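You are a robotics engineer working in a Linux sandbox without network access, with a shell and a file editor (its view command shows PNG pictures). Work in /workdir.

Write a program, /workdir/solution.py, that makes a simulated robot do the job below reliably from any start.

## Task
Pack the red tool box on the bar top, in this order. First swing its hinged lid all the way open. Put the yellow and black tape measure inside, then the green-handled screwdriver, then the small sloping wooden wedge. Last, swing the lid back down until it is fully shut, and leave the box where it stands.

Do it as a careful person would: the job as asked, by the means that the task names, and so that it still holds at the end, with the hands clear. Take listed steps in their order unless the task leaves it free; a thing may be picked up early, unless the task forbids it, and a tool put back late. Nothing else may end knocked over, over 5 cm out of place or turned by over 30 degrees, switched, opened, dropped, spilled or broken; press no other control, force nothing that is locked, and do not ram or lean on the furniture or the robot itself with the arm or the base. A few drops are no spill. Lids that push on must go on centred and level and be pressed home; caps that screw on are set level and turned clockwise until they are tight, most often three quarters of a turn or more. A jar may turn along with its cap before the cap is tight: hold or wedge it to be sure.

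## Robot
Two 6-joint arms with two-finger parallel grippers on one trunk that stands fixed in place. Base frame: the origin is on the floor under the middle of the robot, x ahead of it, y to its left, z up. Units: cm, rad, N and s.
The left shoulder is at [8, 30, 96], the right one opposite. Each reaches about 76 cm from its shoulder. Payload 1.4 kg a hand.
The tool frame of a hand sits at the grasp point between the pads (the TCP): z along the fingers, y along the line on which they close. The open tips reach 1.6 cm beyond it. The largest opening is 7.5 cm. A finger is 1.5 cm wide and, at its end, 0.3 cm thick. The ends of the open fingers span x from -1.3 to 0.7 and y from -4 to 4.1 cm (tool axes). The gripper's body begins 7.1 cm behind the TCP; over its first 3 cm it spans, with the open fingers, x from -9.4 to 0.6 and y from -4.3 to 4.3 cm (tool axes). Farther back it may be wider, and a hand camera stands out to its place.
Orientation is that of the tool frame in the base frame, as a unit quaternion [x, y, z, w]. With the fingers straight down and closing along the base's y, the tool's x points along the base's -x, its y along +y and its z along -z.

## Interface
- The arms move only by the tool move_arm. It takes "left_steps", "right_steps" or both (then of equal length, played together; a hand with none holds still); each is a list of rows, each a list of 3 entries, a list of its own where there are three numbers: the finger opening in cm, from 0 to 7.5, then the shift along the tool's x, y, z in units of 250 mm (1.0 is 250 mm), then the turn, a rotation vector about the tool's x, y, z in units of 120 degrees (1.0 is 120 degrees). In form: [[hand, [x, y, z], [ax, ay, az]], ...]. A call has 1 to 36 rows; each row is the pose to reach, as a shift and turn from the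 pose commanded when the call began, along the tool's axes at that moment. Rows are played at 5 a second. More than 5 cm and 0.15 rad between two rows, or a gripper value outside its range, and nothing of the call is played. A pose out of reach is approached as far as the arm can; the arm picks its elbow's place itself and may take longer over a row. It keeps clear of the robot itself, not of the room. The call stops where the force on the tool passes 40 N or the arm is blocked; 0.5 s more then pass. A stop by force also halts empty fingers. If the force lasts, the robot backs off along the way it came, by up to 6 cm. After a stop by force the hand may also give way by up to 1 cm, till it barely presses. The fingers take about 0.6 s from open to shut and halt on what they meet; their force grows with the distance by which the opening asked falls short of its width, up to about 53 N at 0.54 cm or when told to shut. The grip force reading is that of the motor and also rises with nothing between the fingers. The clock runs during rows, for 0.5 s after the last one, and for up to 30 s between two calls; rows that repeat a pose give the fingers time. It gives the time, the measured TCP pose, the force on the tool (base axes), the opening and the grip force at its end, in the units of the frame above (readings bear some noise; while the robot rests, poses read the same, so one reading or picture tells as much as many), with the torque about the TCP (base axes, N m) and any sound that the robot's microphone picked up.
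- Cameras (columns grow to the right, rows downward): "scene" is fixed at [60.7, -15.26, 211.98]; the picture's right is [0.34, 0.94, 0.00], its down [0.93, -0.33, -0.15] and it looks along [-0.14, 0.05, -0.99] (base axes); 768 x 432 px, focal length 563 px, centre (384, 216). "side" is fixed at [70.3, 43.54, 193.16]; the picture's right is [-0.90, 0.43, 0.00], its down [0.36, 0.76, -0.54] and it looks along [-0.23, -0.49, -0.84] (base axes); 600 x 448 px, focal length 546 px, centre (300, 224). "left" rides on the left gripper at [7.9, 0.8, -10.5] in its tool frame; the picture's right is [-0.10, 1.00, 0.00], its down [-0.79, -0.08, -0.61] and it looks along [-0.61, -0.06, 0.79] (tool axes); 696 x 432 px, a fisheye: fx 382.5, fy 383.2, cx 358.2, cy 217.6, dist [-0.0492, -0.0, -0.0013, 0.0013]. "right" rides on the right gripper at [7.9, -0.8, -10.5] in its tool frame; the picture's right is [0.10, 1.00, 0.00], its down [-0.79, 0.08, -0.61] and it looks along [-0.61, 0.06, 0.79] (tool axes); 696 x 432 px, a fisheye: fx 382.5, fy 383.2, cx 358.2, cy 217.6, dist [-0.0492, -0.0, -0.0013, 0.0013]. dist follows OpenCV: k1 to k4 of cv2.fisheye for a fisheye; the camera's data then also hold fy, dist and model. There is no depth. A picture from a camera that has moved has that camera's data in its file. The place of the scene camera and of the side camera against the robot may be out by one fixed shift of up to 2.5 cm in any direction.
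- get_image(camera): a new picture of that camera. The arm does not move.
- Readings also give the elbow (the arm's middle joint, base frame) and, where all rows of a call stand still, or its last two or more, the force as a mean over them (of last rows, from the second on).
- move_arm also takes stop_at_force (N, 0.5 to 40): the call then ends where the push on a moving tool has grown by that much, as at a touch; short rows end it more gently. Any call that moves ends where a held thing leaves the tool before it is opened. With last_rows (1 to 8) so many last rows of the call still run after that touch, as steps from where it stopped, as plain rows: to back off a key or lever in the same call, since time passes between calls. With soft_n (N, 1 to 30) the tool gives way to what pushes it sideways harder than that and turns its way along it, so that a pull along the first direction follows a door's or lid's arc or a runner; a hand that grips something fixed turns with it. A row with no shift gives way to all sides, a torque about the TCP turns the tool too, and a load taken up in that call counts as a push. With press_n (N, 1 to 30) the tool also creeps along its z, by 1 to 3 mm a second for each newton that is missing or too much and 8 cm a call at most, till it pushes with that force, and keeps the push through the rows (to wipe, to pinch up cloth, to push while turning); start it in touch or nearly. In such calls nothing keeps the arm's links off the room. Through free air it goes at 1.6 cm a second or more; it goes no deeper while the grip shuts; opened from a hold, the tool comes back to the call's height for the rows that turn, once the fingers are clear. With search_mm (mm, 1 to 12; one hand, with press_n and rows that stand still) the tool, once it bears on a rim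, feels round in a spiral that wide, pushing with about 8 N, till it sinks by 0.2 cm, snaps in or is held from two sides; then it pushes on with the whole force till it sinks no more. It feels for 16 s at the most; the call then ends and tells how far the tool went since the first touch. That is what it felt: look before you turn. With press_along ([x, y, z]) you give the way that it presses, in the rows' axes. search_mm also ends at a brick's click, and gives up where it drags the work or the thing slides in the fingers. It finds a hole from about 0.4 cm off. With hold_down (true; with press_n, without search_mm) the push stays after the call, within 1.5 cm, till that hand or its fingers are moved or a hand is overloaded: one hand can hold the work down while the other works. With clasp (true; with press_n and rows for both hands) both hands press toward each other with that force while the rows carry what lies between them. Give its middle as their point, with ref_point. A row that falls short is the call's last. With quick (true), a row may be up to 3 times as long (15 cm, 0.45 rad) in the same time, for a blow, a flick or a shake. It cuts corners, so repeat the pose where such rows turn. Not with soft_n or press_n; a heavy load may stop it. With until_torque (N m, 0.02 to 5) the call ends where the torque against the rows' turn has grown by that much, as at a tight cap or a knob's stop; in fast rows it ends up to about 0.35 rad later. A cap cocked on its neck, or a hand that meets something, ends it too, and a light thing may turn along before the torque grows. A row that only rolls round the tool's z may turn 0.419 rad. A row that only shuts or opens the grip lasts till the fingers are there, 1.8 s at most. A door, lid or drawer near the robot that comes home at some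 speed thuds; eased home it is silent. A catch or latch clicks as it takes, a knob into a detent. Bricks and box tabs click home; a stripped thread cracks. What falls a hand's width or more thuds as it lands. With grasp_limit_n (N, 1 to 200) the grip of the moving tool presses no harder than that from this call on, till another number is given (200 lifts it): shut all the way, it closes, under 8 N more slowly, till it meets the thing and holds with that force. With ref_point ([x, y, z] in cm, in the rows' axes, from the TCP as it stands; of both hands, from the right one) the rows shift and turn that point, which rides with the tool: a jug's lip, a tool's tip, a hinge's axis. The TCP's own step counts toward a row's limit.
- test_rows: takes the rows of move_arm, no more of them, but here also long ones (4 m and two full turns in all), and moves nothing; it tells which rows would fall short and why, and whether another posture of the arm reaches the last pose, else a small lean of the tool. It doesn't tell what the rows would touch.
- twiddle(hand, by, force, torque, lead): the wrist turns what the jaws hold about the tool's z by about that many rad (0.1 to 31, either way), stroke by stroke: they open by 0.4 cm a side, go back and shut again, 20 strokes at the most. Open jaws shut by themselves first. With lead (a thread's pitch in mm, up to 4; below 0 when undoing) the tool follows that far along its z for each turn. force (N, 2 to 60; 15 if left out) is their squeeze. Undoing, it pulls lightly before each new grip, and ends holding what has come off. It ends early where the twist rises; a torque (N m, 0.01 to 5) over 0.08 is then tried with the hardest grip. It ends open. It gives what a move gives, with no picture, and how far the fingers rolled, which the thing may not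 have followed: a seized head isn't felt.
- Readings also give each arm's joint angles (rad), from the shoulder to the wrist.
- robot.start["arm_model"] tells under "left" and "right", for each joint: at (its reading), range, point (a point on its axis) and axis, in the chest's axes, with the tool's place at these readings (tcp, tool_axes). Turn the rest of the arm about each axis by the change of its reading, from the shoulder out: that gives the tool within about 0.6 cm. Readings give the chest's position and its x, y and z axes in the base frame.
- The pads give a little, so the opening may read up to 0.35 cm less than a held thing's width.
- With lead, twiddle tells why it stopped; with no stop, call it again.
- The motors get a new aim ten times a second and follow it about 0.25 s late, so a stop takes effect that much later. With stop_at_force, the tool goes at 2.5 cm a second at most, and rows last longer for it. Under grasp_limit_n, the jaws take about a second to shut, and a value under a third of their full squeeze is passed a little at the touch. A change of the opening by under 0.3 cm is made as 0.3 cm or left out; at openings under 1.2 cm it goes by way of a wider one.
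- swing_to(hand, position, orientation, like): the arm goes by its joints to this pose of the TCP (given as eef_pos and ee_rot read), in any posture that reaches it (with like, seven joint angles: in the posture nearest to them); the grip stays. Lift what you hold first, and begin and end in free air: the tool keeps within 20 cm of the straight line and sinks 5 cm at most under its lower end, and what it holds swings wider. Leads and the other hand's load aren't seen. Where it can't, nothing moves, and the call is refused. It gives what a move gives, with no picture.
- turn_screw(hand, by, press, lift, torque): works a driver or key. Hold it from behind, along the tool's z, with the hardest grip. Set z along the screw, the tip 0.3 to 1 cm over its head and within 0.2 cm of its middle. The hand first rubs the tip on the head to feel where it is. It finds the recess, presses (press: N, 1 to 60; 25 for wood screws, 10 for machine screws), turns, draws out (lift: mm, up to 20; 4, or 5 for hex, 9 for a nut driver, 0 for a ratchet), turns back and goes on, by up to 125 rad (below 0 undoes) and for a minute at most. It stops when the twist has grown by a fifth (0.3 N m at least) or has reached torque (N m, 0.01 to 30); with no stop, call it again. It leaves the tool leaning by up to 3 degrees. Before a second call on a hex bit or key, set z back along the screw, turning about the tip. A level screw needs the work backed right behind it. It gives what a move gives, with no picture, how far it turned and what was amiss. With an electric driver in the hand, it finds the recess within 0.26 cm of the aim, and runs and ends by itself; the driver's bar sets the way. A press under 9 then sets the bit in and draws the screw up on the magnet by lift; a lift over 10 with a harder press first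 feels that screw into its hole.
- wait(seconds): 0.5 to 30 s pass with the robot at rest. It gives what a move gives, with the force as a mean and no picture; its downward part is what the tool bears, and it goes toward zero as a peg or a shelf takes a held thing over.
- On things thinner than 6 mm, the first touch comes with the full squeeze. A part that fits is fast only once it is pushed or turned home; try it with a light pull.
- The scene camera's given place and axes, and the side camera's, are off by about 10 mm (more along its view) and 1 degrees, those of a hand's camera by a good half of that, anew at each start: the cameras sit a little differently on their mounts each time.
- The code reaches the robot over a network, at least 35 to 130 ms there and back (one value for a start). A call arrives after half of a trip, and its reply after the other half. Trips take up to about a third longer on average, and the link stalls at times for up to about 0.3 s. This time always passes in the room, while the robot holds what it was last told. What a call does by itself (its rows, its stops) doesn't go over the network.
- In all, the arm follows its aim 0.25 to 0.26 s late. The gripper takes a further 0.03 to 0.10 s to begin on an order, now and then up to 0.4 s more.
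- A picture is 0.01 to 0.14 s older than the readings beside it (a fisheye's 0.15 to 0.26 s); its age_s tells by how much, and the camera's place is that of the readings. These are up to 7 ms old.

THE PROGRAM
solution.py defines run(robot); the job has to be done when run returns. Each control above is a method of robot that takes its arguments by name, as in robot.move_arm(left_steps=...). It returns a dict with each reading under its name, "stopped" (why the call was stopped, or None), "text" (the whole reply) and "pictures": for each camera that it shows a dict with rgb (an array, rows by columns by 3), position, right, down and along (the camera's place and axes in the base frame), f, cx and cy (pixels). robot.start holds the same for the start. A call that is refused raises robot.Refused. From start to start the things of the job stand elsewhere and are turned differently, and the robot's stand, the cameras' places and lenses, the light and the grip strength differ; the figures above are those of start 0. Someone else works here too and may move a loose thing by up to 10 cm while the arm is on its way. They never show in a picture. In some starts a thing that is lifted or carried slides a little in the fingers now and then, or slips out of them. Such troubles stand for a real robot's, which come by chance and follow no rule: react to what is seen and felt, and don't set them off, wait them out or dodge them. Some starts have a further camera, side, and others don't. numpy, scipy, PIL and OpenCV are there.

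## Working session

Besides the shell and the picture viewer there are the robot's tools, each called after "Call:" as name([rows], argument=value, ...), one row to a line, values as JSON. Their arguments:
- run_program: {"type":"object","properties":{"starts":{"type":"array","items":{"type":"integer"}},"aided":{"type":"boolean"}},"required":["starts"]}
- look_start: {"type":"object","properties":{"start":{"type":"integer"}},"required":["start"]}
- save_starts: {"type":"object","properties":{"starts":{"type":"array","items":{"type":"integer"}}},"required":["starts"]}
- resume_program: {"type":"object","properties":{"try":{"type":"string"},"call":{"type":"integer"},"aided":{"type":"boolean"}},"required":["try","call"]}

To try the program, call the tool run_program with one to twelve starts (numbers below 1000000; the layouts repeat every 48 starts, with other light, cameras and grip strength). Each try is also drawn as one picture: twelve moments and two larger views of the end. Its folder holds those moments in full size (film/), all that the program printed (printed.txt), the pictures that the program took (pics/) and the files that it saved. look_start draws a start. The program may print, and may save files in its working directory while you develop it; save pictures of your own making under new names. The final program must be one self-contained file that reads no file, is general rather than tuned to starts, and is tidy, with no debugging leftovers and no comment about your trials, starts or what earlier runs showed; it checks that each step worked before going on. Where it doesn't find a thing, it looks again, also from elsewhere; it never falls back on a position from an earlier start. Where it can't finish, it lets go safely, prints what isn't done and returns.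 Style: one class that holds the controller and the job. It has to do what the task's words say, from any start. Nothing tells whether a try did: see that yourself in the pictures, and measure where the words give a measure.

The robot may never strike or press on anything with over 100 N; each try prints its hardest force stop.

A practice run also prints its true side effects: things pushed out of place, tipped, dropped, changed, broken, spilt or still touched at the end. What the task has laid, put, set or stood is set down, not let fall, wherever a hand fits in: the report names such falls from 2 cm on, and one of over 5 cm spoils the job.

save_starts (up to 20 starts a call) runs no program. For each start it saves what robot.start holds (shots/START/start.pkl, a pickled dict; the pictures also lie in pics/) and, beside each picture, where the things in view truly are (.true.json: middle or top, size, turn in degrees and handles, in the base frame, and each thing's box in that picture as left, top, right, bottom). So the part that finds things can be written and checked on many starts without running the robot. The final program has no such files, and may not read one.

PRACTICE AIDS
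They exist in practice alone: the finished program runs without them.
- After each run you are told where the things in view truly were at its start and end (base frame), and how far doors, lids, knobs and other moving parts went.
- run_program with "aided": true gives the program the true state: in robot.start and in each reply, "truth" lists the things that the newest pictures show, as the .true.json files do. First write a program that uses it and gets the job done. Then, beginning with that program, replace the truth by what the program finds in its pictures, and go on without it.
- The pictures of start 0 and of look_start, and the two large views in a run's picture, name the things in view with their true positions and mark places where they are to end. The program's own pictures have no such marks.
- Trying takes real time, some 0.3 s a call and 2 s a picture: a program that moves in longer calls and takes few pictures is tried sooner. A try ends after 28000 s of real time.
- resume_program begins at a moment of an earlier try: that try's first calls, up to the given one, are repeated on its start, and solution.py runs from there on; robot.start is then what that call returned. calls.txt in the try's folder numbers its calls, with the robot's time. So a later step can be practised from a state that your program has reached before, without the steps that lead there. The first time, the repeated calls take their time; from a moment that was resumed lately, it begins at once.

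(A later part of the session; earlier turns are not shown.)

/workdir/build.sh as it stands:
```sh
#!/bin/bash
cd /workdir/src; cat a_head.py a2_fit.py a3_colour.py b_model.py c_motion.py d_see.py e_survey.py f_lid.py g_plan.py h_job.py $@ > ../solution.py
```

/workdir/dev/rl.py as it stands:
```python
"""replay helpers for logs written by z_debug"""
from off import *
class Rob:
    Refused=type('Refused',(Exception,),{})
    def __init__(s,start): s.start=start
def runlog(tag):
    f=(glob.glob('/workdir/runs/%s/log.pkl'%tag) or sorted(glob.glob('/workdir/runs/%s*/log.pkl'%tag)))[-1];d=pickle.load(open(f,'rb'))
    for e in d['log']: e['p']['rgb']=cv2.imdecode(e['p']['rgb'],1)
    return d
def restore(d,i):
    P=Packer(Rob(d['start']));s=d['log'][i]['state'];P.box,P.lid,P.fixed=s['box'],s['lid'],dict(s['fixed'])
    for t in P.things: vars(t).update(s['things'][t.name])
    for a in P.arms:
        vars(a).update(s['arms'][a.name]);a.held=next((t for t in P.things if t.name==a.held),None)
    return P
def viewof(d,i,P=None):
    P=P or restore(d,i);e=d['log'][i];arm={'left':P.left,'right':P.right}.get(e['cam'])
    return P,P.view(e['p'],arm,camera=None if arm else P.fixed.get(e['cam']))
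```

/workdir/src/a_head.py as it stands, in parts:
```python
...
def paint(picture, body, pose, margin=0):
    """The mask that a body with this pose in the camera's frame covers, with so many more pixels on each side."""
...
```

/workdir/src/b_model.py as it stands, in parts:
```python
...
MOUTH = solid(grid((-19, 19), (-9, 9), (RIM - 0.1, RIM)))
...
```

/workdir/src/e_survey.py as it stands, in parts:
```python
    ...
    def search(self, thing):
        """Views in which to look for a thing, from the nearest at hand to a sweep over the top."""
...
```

```bash
cd /workdir && for r in 031_start211034 031_start3002 031_start26 031_start74; do echo == $r; grep -v "^\[[ 0-9.]*\] *\. " runs/$r/trace.txt | awk '/> pick\(right, screwdriver/,/< pick/' | grep -E "0.90\)|grip|holds|< pick|settle\(right, \[0.[24]5?, 1" | cut -c1-200; done
```

```text
== 031_start211034
[142  363.3]     = grip(right, 4.90) -> None miss [-0.27 -0.08  0.14  0.    0.    0.  ] w 4.90 
[147  372.3]     = slide(right, <[ 68.4  -36.4   93.01] z[ 0.72  0.17 -0.67]>, 0.90) -> True miss [ 0.1   0.05  0.11 -0.    0.01  0.  ] w 4.90 
[148  374.1]     = slide(right, <[ 69.81 -36.06  91.72] z[ 0.72  0.17 -0.67]>, 0.90) -> True miss [ 0.19  0.01  0.18 -0.    0.   -0.  ] w 4.90 
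[148  374.1]     = settle(right, [0.4, 1, 0.2], 2) -> True miss [ 0.19  0.01  0.18 -0.    0.   -0.  ] w 4.90 
[149  375.8]     = grip(right, 3.10) -> None miss [ 0.48 -0.06  0.25  0.    0.01  0.  ] w 3.11 
[150  376.6]     = settle(right, [0.25, 1, 0.2], 1) -> False miss [0.17 0.02 0.02 0.   0.   0.  ] w 3.11 
[151  378.2]     = grip(right, 0) -> None miss [ 0.25  0.01 -0.14 -0.    0.01  0.  ] w 2.59 
[153  381.3]     = holds(right) -> True w 2.59 s0.00 in_hand [-1.13  1.99 -2.32] | true-est [-0.9   0.14  1.58] tilt 8 est 17 
[153  381.3]   < pick -> True  (2s cpu)
== 031_start3002
[130  322.1]     = grip(right, 4.90) -> None miss [ 0.12  0.04 -0.06  0.   -0.   -0.  ] w 4.90 
[135  331.2]     = slide(right, <[ 67.25 -35.75  92.64] z[ 0.71  0.22 -0.67]>, 0.90) -> True miss [ 0.26 -0.13  0.15  0.    0.01  0.  ] w 4.90 
[136  333.1]     = slide(right, <[ 68.59 -35.34  91.37] z[ 0.71  0.22 -0.67]>, 0.90) -> True miss [ 0.27 -0.08  0.29  0.    0.01  0.  ] w 4.90 
[137  333.9]     = settle(right, [0.4, 1, 0.2], 2) -> True miss [ 0.25 -0.05  0.19 -0.    0.   -0.  ] w 4.90 
[138  335.7]     = grip(right, 3.10) -> None miss [ 0.44 -0.07  0.21 -0.    0.01  0.  ] w 3.10 
[139  336.6]     = settle(right, [0.25, 1, 0.2], 1) -> False miss [ 0.23 -0.23 -0.08  0.01  0.01  0.  ] w 3.10 
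[140  338.2]     = grip(right, 0) -> None miss [ 0.16 -0.12 -0.07  0.01  0.01  0.  ] w 2.63 
[142  341.1]     = holds(right) -> True w 2.63 s0.00 in_hand [-2.19  2.99 -2.34] | true-est [-0.42 -0.07  1.28] tilt 7 est 22 
[142  341.1]   < pick -> True  (3s cpu)
== 031_start26
[124  312.5]     = grip(right, 4.90) -> None miss [-0.25  0.02  0.15 -0.01  0.    0.  ] w 4.90 
[130  323.2]     = slide(right, <[ 68.56 -36.63  92.95] z[ 0.71  0.2  -0.67]>, 0.90) -> True miss [ 0.1   0.02 -0.07 -0.    0.    0.  ] w 4.90 
[131  324.9]     = slide(right, <[ 69.93 -36.25  91.66] z[ 0.71  0.2  -0.67]>, 0.90) -> True miss [ 0.31  0.05  0.17 -0.    0.01  0.  ] w 4.90 
[131  324.9]     = settle(right, [0.4, 1, 0.2], 2) -> True miss [ 0.31  0.05  0.17 -0.    0.01  0.  ] w 4.90 
[132  326.5]     = grip(right, 3.10) -> None miss [ 0.19  0.1   0.04 -0.    0.   -0.  ] w 3.10 
[132  326.5]     = settle(right, [0.25, 1, 0.2], 1) -> True miss [ 0.19  0.1   0.04 -0.    0.   -0.  ] w 3.10 
[133  328.1]     = grip(right, 0) -> None miss [ 0.26  0.12  0.07 -0.01  0.01 -0.  ] w 2.60 
[135  331.4]     = holds(right) -> True w 2.60 s0.00 in_hand [-1.16  1.97 -2.33] | true-est [-0.38  0.02  1.27] tilt 7 est 19 
[135  331.4]   < pick -> True  (3s cpu)
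== 031_start74
[125  314.7]     = grip(right, 4.90) -> None miss [-0.23  0.06  0.27 -0.01 -0.    0.  ] w 4.90 
[130  324.2]     = slide(right, <[ 68.65 -36.39  93.15] z[ 0.73  0.18 -0.66]>, 0.90) -> True miss [ 0.2   0.01  0.17 -0.01  0.   -0.  ] w 4.90 
[131  326.0]     = slide(right, <[ 70.1  -36.03  91.82] z[ 0.73  0.18 -0.66]>, 0.90) -> True miss [ 0.42  0.02  0.36 -0.    0.01  0.  ] w 4.90 
[133  327.5]     = settle(right, [0.4, 1, 0.2], 2) -> False miss [ 0.32 -0.03  0.24 -0.    0.01  0.  ] w 4.90 
[134  329.1]     = grip(right, 3.10) -> None miss [ 0.23 -0.18  0.06  0.01  0.01  0.  ] w 3.10 
[134  329.1]     = settle(right, [0.25, 1, 0.2], 1) -> True miss [ 0.23 -0.18  0.06  0.01  0.01  0.  ] w 3.10 
[135  330.6]     = grip(right, 0) -> None miss [ 0.22 -0.17 -0.02  0.01  0.01 -0.  ] w 2.67 
[137  333.9]     = holds(right) -> True w 2.67 s0.00 in_hand [-0.93  1.71 -2.33] | true-est [-0.34  0.3   2.04] tilt 3 est 18 
[137  333.9]   < pick -> True  (3s cpu)
```

```bash
cd /workdir && ./build.sh z_debug.py z_inject2.py && tail -3 solution.py
```

```text
        return call(**k)
    return f
_Proxy.__getattr__ = _get
```

Call:
run_program(starts=[0,1,4,5,7,13], aided=true)

```text
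start 0: the program ran to its end; ended at 408 s after 154 calls; force stops 0; side effects: tape was dropped, not set down; tape measure was let fall 16 cm into its place; picture: runs/032_start0/film.png
truly, at the start (base frame, cm): tool box lid middle [52.9, -6.2, 106.2], turned to -0.0 degrees (shut 0.0, open 105.0); tape measure middle [37.5, 29.4, 91.7], turned 143.0 degrees; tool box middle [53.0, -6.3, 95.6], turned -150.0 degrees; cross head screwdriver middle [56.5, -47.1, 90.8], turned -34.0 degrees; pine wedge middle [38.4, 10.0, 92.0], turned 30.0 degrees; tape measure lock middle [33.1, 31.2, 91.7], slid to 0.0 (shut 0.0, open 1.3); tape hook middle [36.2, 34.8, 91.7], slid to -0.0 (shut 0.0, open 60.0); cooler door lock middle [30.1, -52.0, 85.1], turned to 0.0 degrees (shut 90.0, open 0.0); dishwasher start button middle [30.0, 38.0, 81.9], slid to -0.0 (shut 0.0, open 0.2); cancel button middle [30.0, 47.5, 81.5], slid to -0.0 (shut 0.0, open 0.2); rinse program button middle [30.0, 52.5, 81.5], slid to -0.0 (shut 0.0, open 0.2); rapid program button middle [30.0, 54.8, 81.5], slid to -0.0 (shut 0.0, open 0.2); glass program button middle [30.0, 57.2, 81.5], slid to -0.0 (shut 0.0, open 0.2); pine lath middle [58.8, 47.5, 89.7], turned -97.0 degrees; eco program button middle [30.0, 59.5, 81.5], slid to -0.0 (shut 0.0, open 0.2); normal program button middle [30.0, 61.8, 81.5], slid to -0.0 (shut 0.0, open 0.2)
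truly, at the end (base frame, cm): tool box lid middle [61.7, -21.4, 111.2], turned to 105.0 degrees (shut 0.0, open 105.0); tape measure middle [47.4, -3.6, 95.0], turned -166.0 degrees; tool box middle [53.0, -6.3, 95.7], turned -150.0 degrees; cross head screwdriver middle [56.5, -47.1, 90.8], turned -34.0 degrees; pine wedge middle [38.4, 10.0, 92.0], turned 30.0 degrees; cooler door lock middle [30.1, -52.0, 85.1], turned to 0.0 degrees (shut 90.0, open 0.0); pine lath middle [58.8, 47.5, 89.7], turned -97.0 degrees; tape hook middle [50.1, -2.9, 90.2], slid to -0.0 (shut 0.0, open 60.0)
truly, parts that move: tool box lid turns from 0 (shut) to 105 (open) degrees: -0 at the start, -0 to 105 on the way, 105 at the end; tape measure lock slides from 0 (shut) to 13 (open) mm: 0 at the start, 0 to 0 on the way, -0 at the end; tape hook slides from 0 (shut) to 600 (open) mm: -0 at the start, -0 to -0 on the way, -0 at the end; cooler door lock turns from 90 (shut) to 0 (open) degrees: 0 at the start, 0 to 0 on the way, 0 at the end; dishwasher start button slides from 0 (shut) to 2 (open) mm: -0 at the start, -0 to -0 on the way, -0 at the end; cancel button slides from 0 (shut) to 2 (open) mm: -0 at the start, -0 to -0 on the way, -0 at the end; rinse program button slides from 0 (shut) to 2 (open) mm: -0 at the start, -0 to -0 on the way, -0 at the end; rapid program button slides from 0 (shut) to 2 (open) mm: -0 at the start, -0 to -0 on the way, -0 at the end
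Not done, as the tape measure wasn't found: put in the tape measure, put in the screwdriver, put in the wedge, shut the lid, leave the box where it stands
calls 154 clock 407 cpu 116

start 1: the program ran to its end; ended at 524 s after 194 calls; force stops 0; side effects: screwdriver was dropped, not set down; wedge was dropped, not set down; cross head screwdriver was let fall 23 cm into its place; pine wedge was let fall 13 cm into its place; picture: runs/032_start1/film.png
truly, at the start (base frame, cm): tool box lid middle [62.9, 1.9, 106.2], turned to -0.0 degrees (shut 0.0, open 105.0); tape measure middle [58.8, 28.7, 91.7], turned -101.0 degrees; tool box middle [63.0, 1.8, 95.6], turned -150.0 degrees; cross head screwdriver middle [55.5, -27.8, 90.8], turned -24.0 degrees; pine wedge middle [48.4, 18.0, 92.0], turned 30.0 degrees; cooler door lock middle [40.1, -22.0, 85.1], turned to 0.0 degrees (shut 90.0, open 0.0); tape hook middle [54.5, 25.1, 91.7], slid to -0.0 (shut 0.0, open 60.0); tape measure lock middle [59.1, 23.9, 91.7], slid to 0.0 (shut 0.0, open 1.3); mixer bottle middle [58.0, -17.0, 70.4], turned -50.0 degrees; dishwasher start button middle [40.0, 68.0, 81.9], slid to -0.0 (shut 0.0, open 0.2); drink can middle [62.9, -25.3, 65.4], turned -90.0 degrees; cooler can door middle [42.2, -21.4, 49.4], turned to 0.0 degrees (shut 0.0, open 100.0)
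truly, at the end (base frame, cm): tool box lid middle [62.9, 1.9, 106.2], turned to -0.0 degrees (shut 0.0, open 105.0); tape measure middle [68.8, 5.6, 92.1], turned -179.0 degrees; tool box middle [63.0, 1.8, 95.6], turned -150.0 degrees; cross head screwdriver middle [71.4, -3.0, 91.2], turned 25.0 degrees; pine wedge middle [67.1, 0.4, 93.1], turned -7.0 degrees; cooler door lock middle [40.1, -22.0, 85.1], turned to 0.0 degrees (shut 90.0, open 0.0)
truly, parts that move: tool box lid turns from 0 (shut) to 105 (open) degrees: -0 at the start, -0 to 105 on the way, -0 at the end; cooler door lock turns from 90 (shut) to 0 (open) degrees: 0 at the start, 0 to 0 on the way, 0 at the end; tape hook slides from 0 (shut) to 600 (open) mm: -0 at the start, -0 to -0 on the way, -0 at the end; tape measure lock slides from 0 (shut) to 13 (open) mm: 0 at the start, 0 to 0 on the way, 0 at the end; dishwasher start button slides from 0 (shut) to 2 (open) mm: -0 at the start, -0 to -0 on the way, -0 at the end; cooler can door turns from 0 (shut) to 100 (open) degrees: 0 at the start, 0 to 0 on the way, 0 at the end; cooler top wine rack slides from 0 (shut) to 300 (open) mm: 0 at the start, 0 to 0 on the way, 0 at the end; cooler fourth wine rack slides from 0 (shut) to 300 (open) mm: 0 at the start, 0 to 0 on the way, 0 at the end
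The screwdriver slipped into the box and lies as it fell.
The wedge slipped into the box and lies as it fell.
Done: the box is packed and shut.
calls 194 clock 524 cpu 193

start 4: the program ran to its end; ended at 590 s after 204 calls; force stops 0; side effects: screwdriver was dropped, not set down; tape was dropped, not set down; wedge was dropped, not set down; tape measure was let fall 15 cm into its place; cross head screwdriver was let fall 31 cm into its place; pine wedge was let fall 18 cm into its place; picture: runs/032_start4/film.png
truly, at the start (base frame, cm): tool box lid middle [62.9, 1.0, 106.2], turned to -0.0 degrees (shut 0.0, open 105.0); tape measure middle [43.9, 28.7, 91.7], turned 49.0 degrees; tool box middle [63.0, 0.9, 95.6], turned -150.0 degrees; cross head screwdriver middle [49.1, -37.3, 90.8], turned -18.0 degrees; pine wedge middle [48.4, 17.1, 92.0], turned 30.0 degrees; cooler door lock middle [40.1, -22.0, 85.1], turned to 0.0 degrees (shut 90.0, open 0.0); tape measure lock middle [46.0, 33.0, 91.7], slid to 0.0 (shut 0.0, open 1.3); tape hook middle [49.3, 29.7, 91.7], slid to -0.0 (shut 0.0, open 60.0); mixer bottle middle [58.0, -17.0, 70.4], turned -50.0 degrees; dishwasher start button middle [40.0, 68.0, 81.9], slid to -0.0 (shut 0.0, open 0.2); drink can middle [62.9, -25.3, 65.4], turned -90.0 degrees; cooler can door middle [42.2, -21.4, 49.4], turned to 0.0 degrees (shut 0.0, open 100.0)
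truly, at the end (base frame, cm): tool box lid middle [63.0, 1.0, 106.2], turned to -0.0 degrees (shut 0.0, open 105.0); tape measure middle [68.6, 2.1, 92.1], turned -14.0 degrees; tool box middle [63.0, 0.9, 95.6], turned -150.0 degrees; cross head screwdriver middle [59.4, -4.1, 91.2], turned 4.0 degrees; pine wedge middle [59.5, -8.1, 89.9], turned 27.0 degrees; cooler door lock middle [40.1, -22.0, 85.1], turned to 0.0 degrees (shut 90.0, open 0.0)
truly, parts that move: tool box lid turns from 0 (shut) to 105 (open) degrees: -0 at the start, -0 to 105 on the way, -0 at the end; cooler door lock turns from 90 (shut) to 0 (open) degrees: 0 at the start, 0 to 0 on the way, 0 at the end; tape measure lock slides from 0 (shut) to 13 (open) mm: 0 at the start, 0 to 0 on the way, 0 at the end; tape hook slides from 0 (shut) to 600 (open) mm: -0 at the start, -0 to -0 on the way, -0 at the end; dishwasher start button slides from 0 (shut) to 2 (open) mm: -0 at the start, -0 to -0 on the way, -0 at the end; cooler can door turns from 0 (shut) to 100 (open) degrees: 0 at the start, 0 to 0 on the way, 0 at the end; cooler top wine rack slides from 0 (shut) to 300 (open) mm: 0 at the start, 0 to 0 on the way, 0 at the end; cooler fourth wine rack slides from 0 (shut) to 300 (open) mm: 0 at the start, 0 to 0 on the way, 0 at the end
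The tape measure slipped into the box and lies as it fell.
The screwdriver slipped into the box and lies as it fell.
The wedge slipped into the box and lies as it fell.
Done: the box is packed and shut.
calls 204 clock 590 cpu 238

start 5: the program ran to its end; ended at 568 s after 204 calls; force stops 0; side effects: tape was dropped, not set down; wedge was dropped, not set down; tape measure was let fall 20 cm into its place; pine wedge was let fall 15 cm into its place; picture: runs/032_start5/film.png
truly, at the start (base frame, cm): tool box lid middle [62.9, -0.1, 106.2], turned to -0.0 degrees (shut 0.0, open 105.0); tape measure middle [53.3, 43.0, 91.7], turned -18.0 degrees; tool box middle [63.0, -0.2, 95.6], turned -150.0 degrees; cross head screwdriver middle [55.3, -39.8, 90.8], turned -24.0 degrees; pine wedge middle [48.4, 16.1, 92.0], turned 30.0 degrees; cooler door lock middle [40.1, -22.0, 85.1], turned to 0.0 degrees (shut 90.0, open 0.0); tape hook middle [56.4, 38.3, 91.7], slid to -0.0 (shut 0.0, open 60.0); tape measure lock middle [58.1, 42.7, 91.7], slid to 0.0 (shut 0.0, open 1.3); mixer bottle middle [58.0, -17.0, 70.4], turned -50.0 degrees; drink can middle [62.9, -25.3, 65.4], turned -90.0 degrees; dishwasher start button middle [40.0, 68.0, 81.9], slid to -0.0 (shut 0.0, open 0.2); cooler can door middle [42.2, -21.4, 49.4], turned to 0.0 degrees (shut 0.0, open 100.0)
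truly, at the end (base frame, cm): tool box lid middle [63.0, -0.2, 106.2], turned to -0.0 degrees (shut 0.0, open 105.0); tape measure middle [74.1, 7.5, 92.1], turned 5.0 degrees; tool box middle [63.0, -0.2, 95.6], turned -150.0 degrees; cross head screwdriver middle [71.1, -0.9, 92.4], turned 34.0 degrees; pine wedge middle [58.3, 0.6, 92.4], turned 63.0 degrees; cooler door lock middle [40.1, -22.0, 85.1], turned to 0.0 degrees (shut 90.0, open 0.0)
truly, parts that move: tool box lid turns from 0 (shut) to 105 (open) degrees: -0 at the start, -0 to 105 on the way, -0 at the end; cooler door lock turns from 90 (shut) to 0 (open) degrees: 0 at the start, 0 to 0 on the way, 0 at the end; tape hook slides from 0 (shut) to 600 (open) mm: -0 at the start, -0 to -0 on the way, -0 at the end; tape measure lock slides from 0 (shut) to 13 (open) mm: 0 at the start, 0 to 0 on the way, 0 at the end; dishwasher start button slides from 0 (shut) to 2 (open) mm: -0 at the start, -0 to -0 on the way, -0 at the end; cooler can door turns from 0 (shut) to 100 (open) degrees: 0 at the start, 0 to 0 on the way, 0 at the end; cooler top wine rack slides from 0 (shut) to 300 (open) mm: 0 at the start, 0 to 0 on the way, 0 at the end; cooler fourth wine rack slides from 0 (shut) to 300 (open) mm: 0 at the start, 0 to 0 on the way, 0 at the end
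The tape measure slipped into the box and lies as it fell.
The wedge slipped into the box and lies as it fell.
Done: the box is packed and shut.
calls 204 clock 568 cpu 211

start 7: the program ran to its end; ended at 399 s after 152 calls; force stops 0; side effects: tape was dropped, not set down; tape measure was let fall 13 cm into its place; picture: runs/032_start7/film.png
truly, at the start (base frame, cm): tool box lid middle [57.9, -1.0, 106.2], turned to -0.0 degrees (shut 0.0, open 105.0); tape measure middle [57.5, 36.1, 91.7], turned -130.0 degrees; tool box middle [58.0, -1.1, 95.6], turned -150.0 degrees; cross head screwdriver middle [52.0, -49.2, 90.8], turned -24.0 degrees; pine wedge middle [43.4, 15.2, 92.0], turned 30.0 degrees; cooler door lock middle [35.1, -27.0, 85.1], turned to 0.0 degrees (shut 90.0, open 0.0); tape hook middle [52.1, 35.0, 91.7], slid to -0.0 (shut 0.0, open 60.0); tape measure lock middle [55.5, 31.8, 91.7], slid to 0.0 (shut 0.0, open 1.3); dishwasher start button middle [35.0, 63.0, 81.9], slid to -0.0 (shut 0.0, open 0.2); cooler can door middle [37.2, -26.4, 49.4], turned to 0.0 degrees (shut 0.0, open 100.0)
truly, at the end (base frame, cm): tool box lid middle [66.8, -16.4, 111.2], turned to 105.0 degrees (shut 0.0, open 105.0); tape measure middle [64.5, -1.9, 92.1], turned 9.0 degrees; tool box middle [58.1, -1.2, 95.6], turned -150.0 degrees; cross head screwdriver middle [52.0, -49.2, 90.8], turned -24.0 degrees; pine wedge middle [43.4, 15.2, 92.0], turned 30.0 degrees; cooler door lock middle [35.1, -27.0, 85.1], turned to 0.0 degrees (shut 90.0, open 0.0)
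truly, parts that move: tool box lid turns from 0 (shut) to 105 (open) degrees: -0 at the start, -0 to 105 on the way, 105 at the end; cooler door lock turns from 90 (shut) to 0 (open) degrees: 0 at the start, 0 to 0 on the way, 0 at the end; tape hook slides from 0 (shut) to 600 (open) mm: -0 at the start, -0 to -0 on the way, -0 at the end; tape measure lock slides from 0 (shut) to 13 (open) mm: 0 at the start, 0 to 0 on the way, 0 at the end; dishwasher start button slides from 0 (shut) to 2 (open) mm: -0 at the start, -0 to -0 on the way, -0 at the end; cooler can door turns from 0 (shut) to 100 (open) degrees: 0 at the start, 0 to 0 on the way, 0 at the end; cooler top wine rack slides from 0 (shut) to 300 (open) mm: 0 at the start, 0 to 0 on the way, 0 at the end; cancel button slides from 0 (shut) to 2 (open) mm: -0 at the start, -0 to -0 on the way, -0 at the end
Not done, as the tape measure wasn't found: put in the tape measure, put in the screwdriver, put in the wedge, shut the lid, leave the box where it stands
calls 152 clock 398 cpu 110

start 13: the program ran to its end; ended at 1130 s after 375 calls; force stops 0; side effects: tool box was pushed out of place; tool box is still touched; tool box lid is still touched; picture: runs/032_start13/film.png
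truly, at the start (base frame, cm): tool box lid middle [62.9, 4.2, 106.2], turned to -0.0 degrees (shut 0.0, open 105.0); tape measure middle [45.1, 43.3, 91.7], turned 38.0 degrees; tool box middle [63.0, 4.1, 95.6], turned -150.0 degrees; cross head screwdriver middle [57.3, -31.0, 90.8], turned 105.0 degrees; pine wedge middle [48.4, 20.4, 92.0], turned 30.0 degrees; cooler door lock middle [40.1, -22.0, 85.1], turned to 0.0 degrees (shut 90.0, open 0.0); tape hook middle [50.6, 43.2, 91.7], slid to -0.0 (shut 0.0, open 60.0); tape measure lock middle [48.0, 47.1, 91.7], slid to 0.0 (shut 0.0, open 1.3); mixer bottle middle [58.0, -17.0, 70.4], turned -50.0 degrees; drink can middle [62.9, -25.3, 65.4], turned -90.0 degrees; dishwasher start button middle [40.0, 68.0, 81.9], slid to -0.0 (shut 0.0, open 0.2); cooler can door middle [42.2, -21.4, 49.4], turned to 0.0 degrees (shut 0.0, open 100.0)
truly, at the end (base frame, cm): tool box lid middle [6.3, -1.9, 94.8], turned to 102.6 degrees (shut 0.0, open 105.0); tape measure middle [22.8, -9.7, 79.4], turned -84.0 degrees; tool box middle [27.1, -1.9, 84.4], turned 90.0 degrees; cross head screwdriver middle [20.4, 5.3, 77.7], turned 93.0 degrees; pine wedge middle [25.4, 13.1, 79.7], turned -177.0 degrees; cooler door lock middle [40.1, -22.0, 85.1], turned to 0.0 degrees (shut 90.0, open 0.0); tape measure lock middle [24.4, -14.2, 79.9], slid to 0.0 (shut 0.0, open 1.3); tape hook middle [19.9, -14.4, 78.6], slid to -0.0 (shut 0.0, open 60.0)
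truly, parts that move: tool box lid turns from 0 (shut) to 105 (open) degrees: -0 at the start, -0 to 105 on the way, 102.6 at the end; cooler door lock turns from 90 (shut) to 0 (open) degrees: 0 at the start, 0 to 0 on the way, 0 at the end; tape hook slides from 0 (shut) to 600 (open) mm: -0 at the start, -0 to -0 on the way, -0 at the end; tape measure lock slides from 0 (shut) to 13 (open) mm: 0 at the start, 0 to 0 on the way, 0 at the end; dishwasher start button slides from 0 (shut) to 2 (open) mm: -0 at the start, -0 to -0 on the way, -0 at the end; cooler can door turns from 0 (shut) to 100 (open) degrees: 0 at the start, 0 to 0 on the way, 0 at the end; cancel button slides from 0 (shut) to 2 (open) mm: -0 at the start, -0 to -0 on the way, -0 at the end; rinse program button slides from 0 (shut) to 2 (open) mm: -0 at the start, -0 to -0 on the way, -0 at the end
The tape measure slipped into the box and lies as it fell.
The screwdriver slipped into the box and lies as it fell.
Not done, as the wedge wasn't found: put in the wedge, shut the lid, leave the box where it stands
calls 375 clock 1128 cpu 541
```

```bash
cd /workdir && for r in 032_start13; do echo == $r; grep -v "^\[[ 0-9.]*\] *\. " runs/$r/trace.txt | awk '/> pack\(tape/,/> shut_lid/' | grep -E "INJECT|!!|< plan|< locate|> pick|< pick|< put|sight.*True|> pack|< drag|> put|shows_inside.*True|< lower|< let_go" | cut -c1-210 | head -90; done
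```

```text
== 032_start13
[ 67  154.7] > pack(tape measure)
[ 68  154.7]     = sight(view, tape measure) -> True <[45.58 42.64 91.26] z[-0.  0.  1.]> yaw 32 s0.00 | err [ 0.48 -0.66 -0.44] 6 deg 
[ 68  154.7]   < locate -> False <[45.58 42.64 91.26] z[-0.  0.  1.]> yaw 32 s0.00 | err [ 0.48 -0.66 -0.44] 6 deg 
[ 68  154.7]   < plan -> move(left direct cost 1.9)  (9s cpu)
[ 68  154.7]   > pick(left, tape measure, n=1 [0.39])
[ 71  183.4]       = sight(view, tape measure) -> True <[45.19 42.68 91.56] z[ 0. -0.  1.]> yaw 35 s0.00 | err [ 0.09 -0.62 -0.14] 3 deg 
[ 78  189.5]       = sight(view, tape measure) -> True <[45.05 42.65 91.6 ] z[ 0.01 -0.    1.  ]> yaw 35 s0.00 | err [-0.05 -0.65 -0.1 ] 3 deg 
[ 81  195.2]   < pick -> False  
[ 82  195.2]     = sight(view, tape measure) -> True <[45.71 42.9  91.62] z[ 0.01 -0.    1.  ]> yaw 31 s0.00 | err [ 0.01 -0.6  -0.08] 3 deg 
[ 82  195.2]   < locate -> False <[45.71 42.9  91.62] z[ 0.01 -0.    1.  ]> yaw 31 s0.00 | err [ 0.01 -0.6  -0.08] 3 deg 
[ 82  195.2]   < plan -> move(left direct cost 3.9)  (8s cpu)
[ 82  195.2]   > pick(left, tape measure, n=1 [0.4])
[ 85  221.7]       = sight(view, tape measure) -> True <[45.74 43.05 91.67] z[ 0. -0.  1.]> yaw 31 s0.00 | err [ 0.04 -0.45 -0.03] 3 deg 
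[ 87  223.9]       = sight(view, tape measure) -> True <[45.7  43.07 91.66] z[ 0.01 -0.01  1.  ]> yaw 31 s0.00 | err [-0.   -0.43 -0.04] 3 deg 
[ 92  232.3]   < pick -> True  
[ 92  232.3]   > put(left, 7.50, None, <function Packer.foresight.<locals>.rate at 0x7f4d083ef380>)
[ 93  246.5]       !! move_arm None ['heard: thud']
[ 93  246.5]       INJECT !! drop <[ 71.25   7.43 111.82] z[-0.75  0.12  0.66]>
[ 98  251.4]   < put -> True  (8s cpu)
[102  258.3]     = shows_inside(view, tape measure) -> True  
[103  258.3]     = shows_inside(view, tape measure) -> True  
[104  258.3]     = shows_inside(view, tape measure) -> True  
[109  292.2]     = shows_inside(view, tape measure) -> True  
[112  308.5]     = shows_inside(view, tape measure) -> True  
[118  330.0]     = shows_inside(view, tape measure) -> True  
[118  330.0]   < locate -> True <[71.24  7.29 91.7 ] z[0. 0. 1.]> yaw 29 s0.00 | err [-4.66 -0.81 -0.4 ] 7 deg (46s cpu)
[119  339.5] > pack(screwdriver)
[120  339.5]     = sight(view, screwdriver) -> True <[ 57.52 -35.56  90.65] z[ 0. -0.  1.]> yaw 104 s0.00 | err [-0.66 -1.27 -0.15] 1 deg 
[120  339.5]   < locate -> False <[ 57.52 -35.56  90.65] z[ 0. -0.  1.]> yaw 104 s0.00 | err [-0.66 -1.27 -0.15] 1 deg 
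[120  339.5]   < plan -> move(right direct cost 2.5)  (6s cpu)
[120  339.5]   > pick(right, screwdriver, n=1 [1.65])
[123  358.8]       = sight(view, screwdriver) -> True <[ 57.1  -35.33  90.87] z[0. 0. 1.]> yaw 105 s0.00 | err [-1.08 -1.05  0.07] 0 deg 
[125  360.6]       = sight(view, screwdriver) -> True <[ 56.98 -35.57  91.  ] z[ 0. -0.  1.]> yaw 104 s0.00 | err [-1.2  -1.29  0.2 ] 1 deg 
[130  368.9]   < pick -> True  
[130  368.9]   > put(right, 3.90, None, <function Packer.foresight.<locals>.rate at 0x7f4d08399e40>)
[131  385.6]       !! move_arm None ['heard: thud']
[131  385.6]       INJECT !! drop <[ 67.49  -1.39 104.44] z[-0.68 -0.27  0.69]>
[136  390.5]   < put -> True  (9s cpu)
[141  398.4]     = sight(view, screwdriver) -> True <[69.13 -3.09 91.77] z[ 0. -0.  1.]> yaw -150 s0.00 | err [ 0.21 -1.14  0.57] 1 deg 
[141  398.4]   < locate -> True <[69.13 -3.09 91.77] z[ 0. -0.  1.]> yaw -150 s0.00 | err [ 0.21 -1.14  0.57] 1 deg (4s cpu)
[141  398.4]   < plan -> move(right drag90[-20.   -18.38] cost 27.4)  (15s cpu)
[141  398.4] > pack(wedge)
[142  398.4]     = sight(view, wedge) -> True <[50.12 20.33 90.87] z[ 0. -0.  1.]> yaw 29 s0.00 | err [ 0.14 -0.99 -0.3 ] 1 deg 
[142  398.4]   < locate -> False <[50.12 20.33 90.87] z[ 0. -0.  1.]> yaw 29 s0.00 | err [ 0.14 -0.99 -0.3 ] 1 deg 
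[142  398.4]   < plan -> move(left direct cost 1.9)  (8s cpu)
[142  398.4]   > pick(left, wedge, n=1 [0.37])
[145  426.9]       = sight(view, wedge) -> True <[49.78 20.46 91.11] z[0. 0. 1.]> yaw 29 s0.00 | err [-0.2  -0.85 -0.06] 1 deg 
[147  428.8]       = sight(view, wedge) -> True <[49.77 20.65 91.1 ] z[0. 0. 1.]> yaw 29 s0.00 | err [-0.21 -0.67 -0.07] 1 deg 
[152  438.0]   < pick -> True  
[152  438.0]   > put(left, 4.90, None, <function Packer.foresight.<locals>.rate at 0x7f4d08399e40>)
[153  448.8]       !! move_arm None ['heard: thud']
[153  448.8]       INJECT !! drop <[ 64.43   5.09 111.06] z[-0.69  0.2   0.7 ]>
[158  453.9]   < put -> True  (7s cpu)
[159  453.9]     = shows_inside(view, wedge) -> True  
[163  460.5]     = shows_inside(view, wedge) -> True  
[164  460.5]     = shows_inside(view, wedge) -> True  
[166  471.8]     = shows_inside(view, wedge) -> True  
[169  482.6]     = shows_inside(view, wedge) -> True  
[172  497.0]     = sight(view, wedge) -> True <[60.62  5.07 91.53] z[-0.19 -0.98 -0.  ]> yaw -11 s0.00 | err [0.22 0.09 0.66] 90 deg 
[172  497.0]   < locate -> True <[60.62  5.07 91.53] z[-0.19 -0.98 -0.  ]> yaw -11 s0.00 | err [0.22 0.09 0.66] 90 deg (20s cpu)
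[172  497.0]   < plan -> move(left drag-90[ 2.08 18.93] cost 10.1)  (19s cpu)
[178  536.0]   < drag -> None  (4s cpu)
[179  536.0]     = shows_inside(view, wedge) -> True  
[183  543.4]     = sight(view, wedge) -> True <[60.78  4.53 91.75] z[-0.19 -0.98 -0.  ]> yaw -11 s0.00 | err [ 0.38 -0.45  0.88] 90 deg 
[183  543.4]   < locate -> True <[60.78  4.53 91.75] z[-0.19 -0.98 -0.  ]> yaw -11 s0.00 | err [ 0.38 -0.45  0.88] 90 deg (5s cpu)
[183  543.4]   < plan -> move(left drag90[ 1.89 20.  ] cost 9.7)  (16s cpu)
[187  569.8]       = sight(view, wedge) -> True <[60.27  4.64 91.42] z[-0.19 -0.98 -0.  ]> yaw -11 s0.00 | err [-0.13 -0.34  0.55] 90 deg 
[193  588.9]   < drag -> None  (4s cpu)
[198  593.4]     = sight(view, wedge) -> True <[62.1  25.47 92.48] z[-0.09 -1.    0.  ]> yaw -5 s0.00 | err [ 0.77 -0.37  1.61] 90 deg 
[198  593.4]   < locate -> False <[62.1  25.47 92.48] z[-0.09 -1.    0.  ]> yaw -5 s0.00 | err [ 0.77 -0.37  1.61] 90 deg (3s cpu)
[198  593.4]   < plan -> move(left direct cost 1.9)  (7s cpu)
[198  593.4]   > pick(left, wedge, n=1 [0.42])
[202  608.1]   < pick -> False  
[208  613.5]     = sight(view, wedge) -> True <[62.1  25.45 92.61] z[-0.1 -1.   0. ]> yaw -5 s0.00 | err [ 0.77 -0.39  1.74] 90 deg 
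[208  613.5]   < locate -> False <[62.1  25.45 92.61] z[-0.1 -1.   0. ]> yaw -5 s0.00 | err [ 0.77 -0.39  1.74] 90 deg (2s cpu)
[208  613.5]   < plan -> move(left direct cost 3.4)  (5s cpu)
[208  613.5]   > pick(left, wedge, n=1 [0.4])
[212  625.9]   < pick -> False  
[218  631.3]     = sight(view, wedge) -> True <[62.09 25.42 92.81] z[-0.09 -1.    0.  ]> yaw -5 s0.00 | err [ 0.77 -0.42  1.94] 90 deg 
[218  631.3]   < locate -> False <[62.09 25.42 92.81] z[-0.09 -1.    0.  ]> yaw -5 s0.00 | err [ 0.77 -0.42  1.94] 90 deg (4s cpu)
[218  631.3]   < plan -> move(left stage<[51.47 29.68 89.5 ] z[0. 0. 1.]> cost 3.8)  (11s cpu)
[218  631.3]   > pick(left, wedge, n=1 [0.25])
[222  650.5]   < pick -> False  
[228  655.9]     = sight(view, wedge) -> True <[62.08 25.3  93.54] z[-0.1 -1.  -0. ]> yaw -6 s0.00 | err [ 0.76 -0.44  2.67] 90 deg 
[228  655.9]   < locate -> False <[62.08 25.3  93.54] z[-0.1 -1.  -0. ]> yaw -6 s0.00 | err [ 0.76 -0.44  2.67] 90 deg (3s cpu)
[228  655.9]   < plan -> move(left direct cost 5.6)  (12s cpu)
[228  655.9]   > pick(left, wedge, n=1 [0.41])
[232  674.9]   < pick -> False  
[238  680.4]     = sight(view, wedge) -> True <[62.05 25.17 94.52] z[-0.1 -1.  -0. ]> yaw -6 s0.00 | err [ 0.63 -0.58  3.65] 90 deg 
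[238  680.4]   < locate -> False <[62.05 25.17 94.52] z[-0.1 -1.  -0. ]> yaw -6 s0.00 | err [ 0.63 -0.58  3.65] 90 deg (3s cpu)
```

View /workdir/runs/032_start13/film.png

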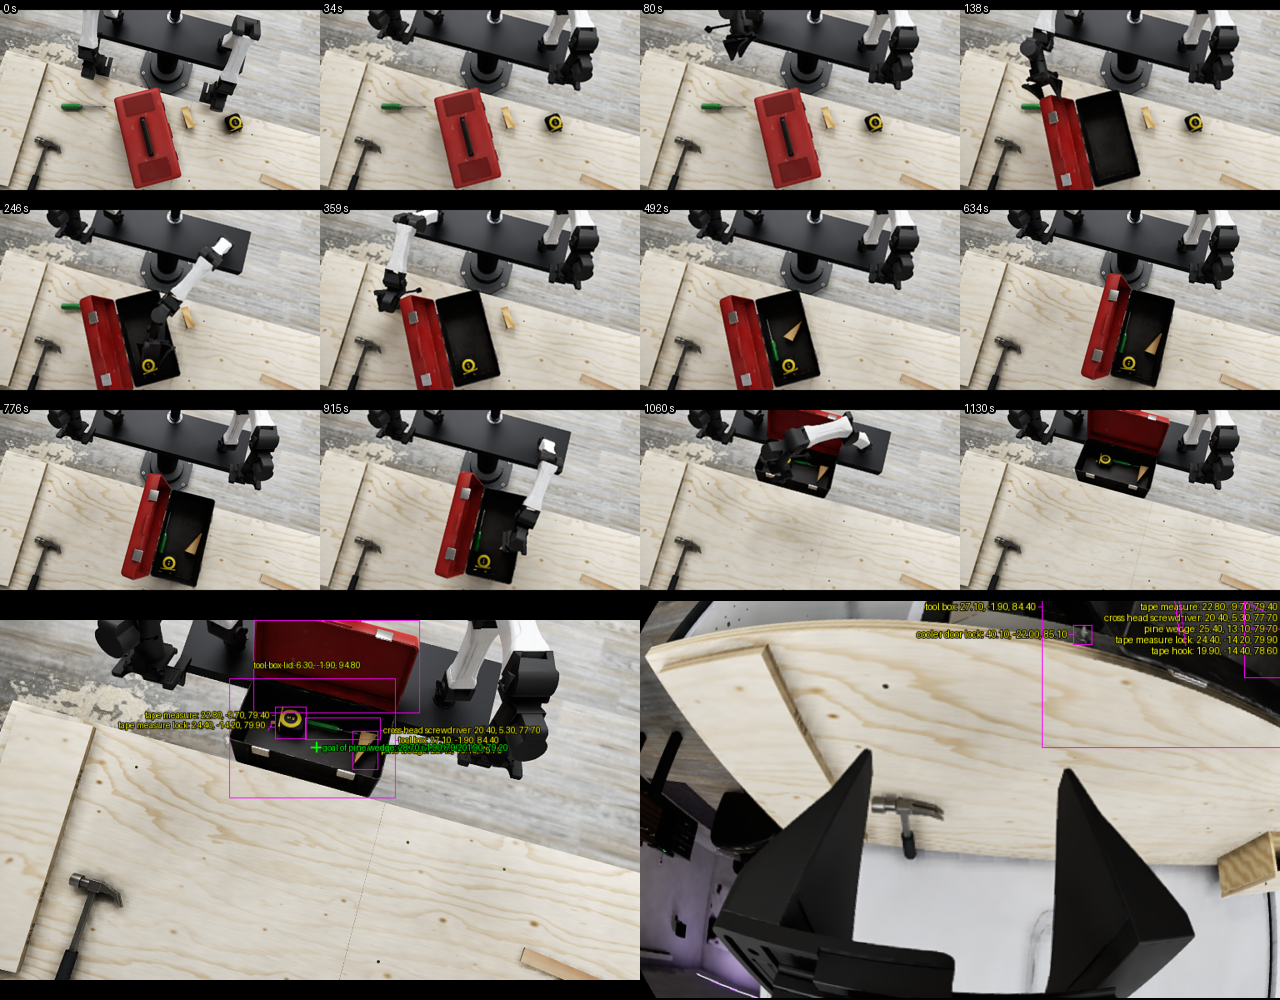

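```bash
cd /workdir/dev && cat > t49.py <<'E'
import glob,re,numpy as np
for f in sorted(glob.glob('/workdir/runs/02[0-8]*/trace.txt')+glob.glob('/workdir/runs/03[01]*/trace.txt')):
    seq={}
    picked=set()
    for l in open(f):
        m=re.search(r'> (pick|drag)\(\w+, ([a-z ]+),',l)
        if m and m.group(1)=='drag': picked.add(m.group(2))
        if m: cur=m.group(2)
        if '= grip' in l and ', 0)' in l and 'cur' in dir(): picked.add(cur)
        m=re.search(r'= sight\(view, ([a-z ]+)\) -> True <\[([^\]]*)\]',l)
        if m and m.group(1) not in picked: seq.setdefault(m.group(1),[]).append([float(x) for x in m.group(2).split()][:2])
    if 'cur' in dir(): del cur
    for k,v in seq.items():
        v=np.array(v);d=np.linalg.norm(v-v[-1],axis=1)
        if d.max()>3: print(f.split('/')[-2],k,d.round(1))
E
python t49.py; cat > v7.py <<'E'
from rl import *
import sys
ims=[]
for tag in sys.argv[1:]:
    L=runlog(tag)
    i0=next(k for k,e in enumerate(L['log']) if e['state']['things']['tape measure'].get('fallen'))
    for i in range(i0,len(L['log'])):
        P,v=viewof(L,i)
        mouth=paint(v.picture,MOUTH,inv(v.camera)@P.box)&~v.hidden
        if mouth.sum()>9000 or L['log'][i]['cam']=='scene':
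            ys,xs=np.nonzero(mouth)
            im=v.picture['rgb'][ys.min():ys.max(),xs.min():xs.max()];ims.append(cv2.resize(im,(300,220)))
            print(tag,i,L['log'][i]['cam'],mouth.sum(),(v.masks.yellow&mouth).sum())
            if len(ims)%4==0: break
    while len(ims)%4: ims.append(0*ims[0])
cv2.imwrite('c.jpg',np.vstack([np.hstack(ims[k:k+4]) for k in range(0,len(ims),4)])[...,::-1])
E
OMP_NUM_THREADS=1 python v7.py 032_start0 032_start7 032_start4
```

```text
021_start1 tape measure [16.1 15.3 16.  10.4 10.5 10.5  5.2  5.2  5.1  1.1  0.7  0. ]
021_start13 screwdriver [4.1 1.5 0.4 0.3 0. ]
021_start15 tape measure [4.8 5.5 4.8 5.3 1.5 1.6 1.  1.  0.8 0.1 0. ]
024_start1057 screwdriver [3.4 0.8 0.8 0.3 0. ]
024_start5037 tape measure [1.9 6.8 0. ]
024_start5037 screwdriver [3.4 1.2 0.3 0. ]
024_start6029 wedge [11.4 10.7  0. ]
025_start3002 screwdriver [3.1 1.2 0.1 0. ]
025_start5037 tape measure [1.2 9.8 0. ]
025_start6029 tape measure [1.3 3.6 0. ]
028_start200002 screwdriver [5.8 1.8 0.4 0.4 0. ]
028_start700007 tape measure [3.2 0.4 0.1 0.2 0.1 0.1 0. ]
028_start700007 screwdriver [5.3 2.7 1.1 0.1 0. ]
028_start700007 wedge [3.1 0.3 0.2 0. ]
030_start214598 tape measure [3.9 1.6 0.1 0.1 0. ]
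031_start3002 screwdriver [3.2 1.5 0.1 0. ]
032_start0 26 right 12526 0
032_start0 27 right 12526 0
032_start0 29 scene 17690 0
032_start0 30 side 16267 0
032_start7 27 left 177441 0
032_start7 30 scene 7299 14
032_start7 31 side 14798 28
032_start7 32 left 46364 339
032_start4 27 left 189678 0
032_start4 30 scene 19256 626
032_start4 31 side 20980 1061
032_start4 32 left 52144 2785
```

View /workdir/dev/c.jpg

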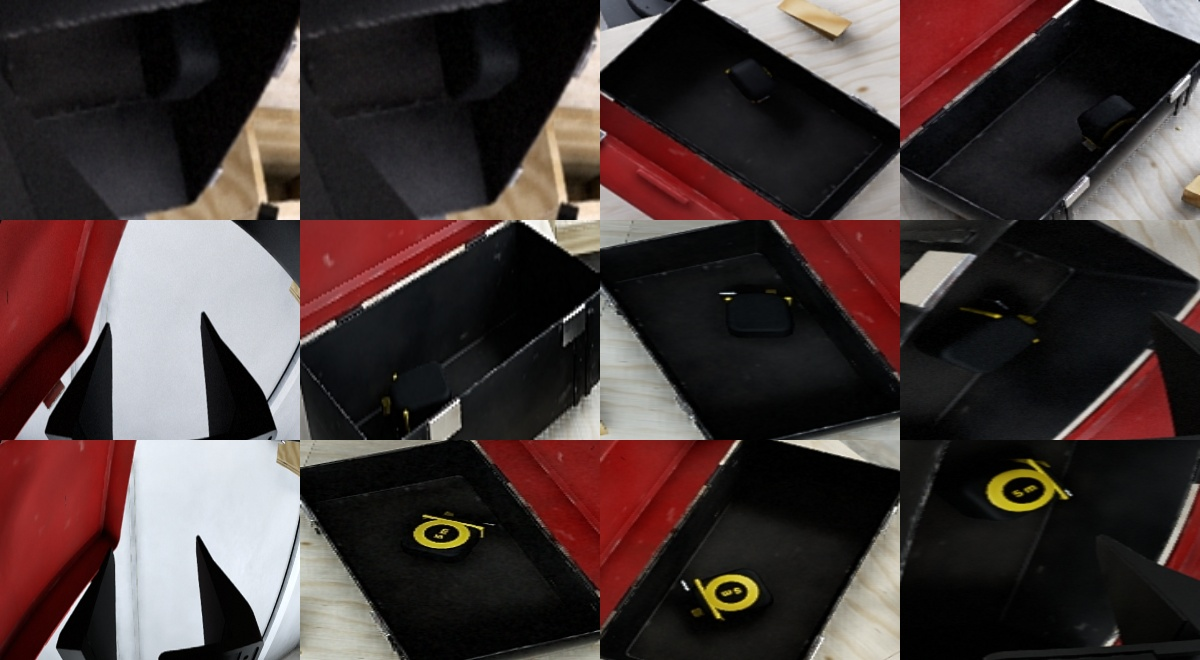

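```bash
cd /workdir && for r in 024_start6029:wedge 025_start5037:tape; do echo == $r; grep -E "= sight\(view, ${r#*:}.*True|> pick|< pick|< plan|< drag" runs/${r%:*}/trace.txt | cut -c1-160 | head -24; done
```

```text
== 024_start6029:wedge
[ 12   16.2]   = sight(view, wedge) -> True <[50.27 14.38 90.8 ] z[ 0. -0.  1.]> yaw 29 s0.96 | err [ 0.29 -0.64 -0.37] 1 deg 
[ 14   19.1]   = sight(view, wedge) -> True <[51.12 14.88 91.88] z[-0. -0.  1.]> yaw 28 s1.08 | err [ 1.14 -0.13  0.71] 2 deg 
[ 73  148.0]   < plan -> move(left drag[-6.7  -2.42] cost 9.8)  (4s cpu)
[ 81  170.6]   < drag -> None  
[ 85  177.6]   < plan -> move(left direct cost 5.4)  (4s cpu)
[ 85  177.6]   > pick(left, tape measure, n=1 [0.42])
[ 97  200.7]   < pick -> True  
[109  230.2]   < plan -> move(right direct cost 3.1)  (3s cpu)
[109  230.2]   > pick(right, screwdriver, n=1 [1.25])
[119  250.5]   < pick -> True  
[138  277.8]     = sight(view, wedge) -> True <[61.04 10.77 91.61] z[ 0. -0.  1.]> yaw 29 s0.83 | err [0.43 1.08 0.44] 0 deg 
[140  277.8]   < plan -> move(left drag[-3.29 13.89] cost 10.6)  (5s cpu)
[143  292.1]       = sight(view, wedge) -> True <[61.01  9.91 91.  ] z[0. 0. 1.]> yaw 29 s0.95 | err [ 0.41  0.22 -0.17] 0 deg 
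[148  306.0]   < drag -> None  
== 025_start5037:tape
[ 12   16.1]   = sight(view, tape measure) -> True <[61.03 29.   91.44] z[-0.  0.  1.]> yaw 108 s0.81 | err [ 2.33 -0.5  -0.26] 1 deg 
[ 14   19.4]   = sight(view, tape measure) -> True <[66.68 36.09 91.92] z[-0.  0.  1.]> yaw 135 s0.72 | err [7.98 6.59 0.22] 26 deg 
[ 69  146.0]     = sight(view, tape measure) -> True <[59.87 29.01 91.23] z[ 0. -0.  1.]> yaw 108 s0.79 | err [ 1.17 -0.49 -0.47] 1 deg 
[ 69  146.0]   < plan -> move(left drag[-5.44 -4.26] cost 9.8)  (5s cpu)
[ 72  156.1]       = sight(view, tape measure) -> True <[58.97 29.09 91.26] z[-0.   -0.01  1.  ]> yaw 108 s0.95 | err [ 0.27 -0.41 -0.44] 1 deg 
[ 77  168.9]   < drag -> None  
[ 78  168.9]     = sight(view, tape measure) -> True <[54.58 25.07 91.45] z[ 0.   -0.01  1.  ]> yaw 107 s0.96 | err [ 0.38 -0.43 -0.25] 1 deg 
[ 78  168.9]   < plan -> move(left stage<[51.3  19.16 89.5 ] z[0. 0. 1.]> cost 11.3)  (4s cpu)
[ 78  168.9]   > pick(left, tape measure, n=1 [0.44])
[ 81  178.4]       = sight(view, tape measure) -> True <[54.58 25.09 91.38] z[0. 0. 1.]> yaw 107 s0.81 | err [ 0.38 -0.41 -0.32] 1 deg 
[ 83  180.3]       = sight(view, tape measure) -> True <[54.61 24.64 91.41] z[-0.    0.01  1.  ]> yaw 105 s0.80 | err [ 0.41 -0.86 -0.29] 3 deg 
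[ 86  182.4]       = sight(view, tape measure) -> True <[54.57 24.96 91.38] z[-0.  0.  1.]> yaw 107 s0.79 | err [ 0.37 -0.54 -0.32] 1 deg 
[ 93  192.6]   < pick -> True  
[103  211.6]     = sight(view, tape measure) -> True <[50.67 19.19 91.35] z[ 0. -0.  1.]> yaw -137 s0.86 | err [ 0.27 -0.21 -0.35] 1 deg 
[103  211.6]   < plan -> move(right direct cost 4.7)  (7s cpu)
[105  223.1]   > pick(right, tape measure, n=1 [0.59])
[108  234.8]       = sight(view, tape measure) -> True <[50.93 19.72 92.08] z[ 0.   -0.01  1.  ]> yaw -135 s0.77 | err [0.53 0.32 0.38] 1 deg 
[110  236.9]       = sight(view, tape measure) -> True <[51.11 19.54 92.07] z[ 0.   -0.01  1.  ]> yaw -135 s0.74 | err [0.71 0.14 0.37] 1 deg 
[112  238.3]       = sight(view, tape measure) -> True <[51.17 19.42 92.09] z[ 0.   -0.02  1.  ]> yaw -135 s0.74 | err [0.77 0.02 0.39] 1 deg 
[115  244.8]   < pick -> False  (2s cpu)
[116  244.8]     = sight(view, tape measure) -> True <[51.02 19.13 91.44] z[0. 0. 1.]> yaw -137 s0.85 | err [ 0.62 -0.27 -0.26] 1 deg 
[116  244.8]   < plan -> move(right direct cost 5.2)  (7s cpu)
[116  244.8]   > pick(right, tape measure, n=1 [0.61])
[119  260.1]       = sight(view, tape measure) -> True <[51.02 19.7  92.19] z[-0.   -0.01  1.  ]> yaw -135 s0.72 | err [0.62 0.3  0.49] 1 deg 
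```

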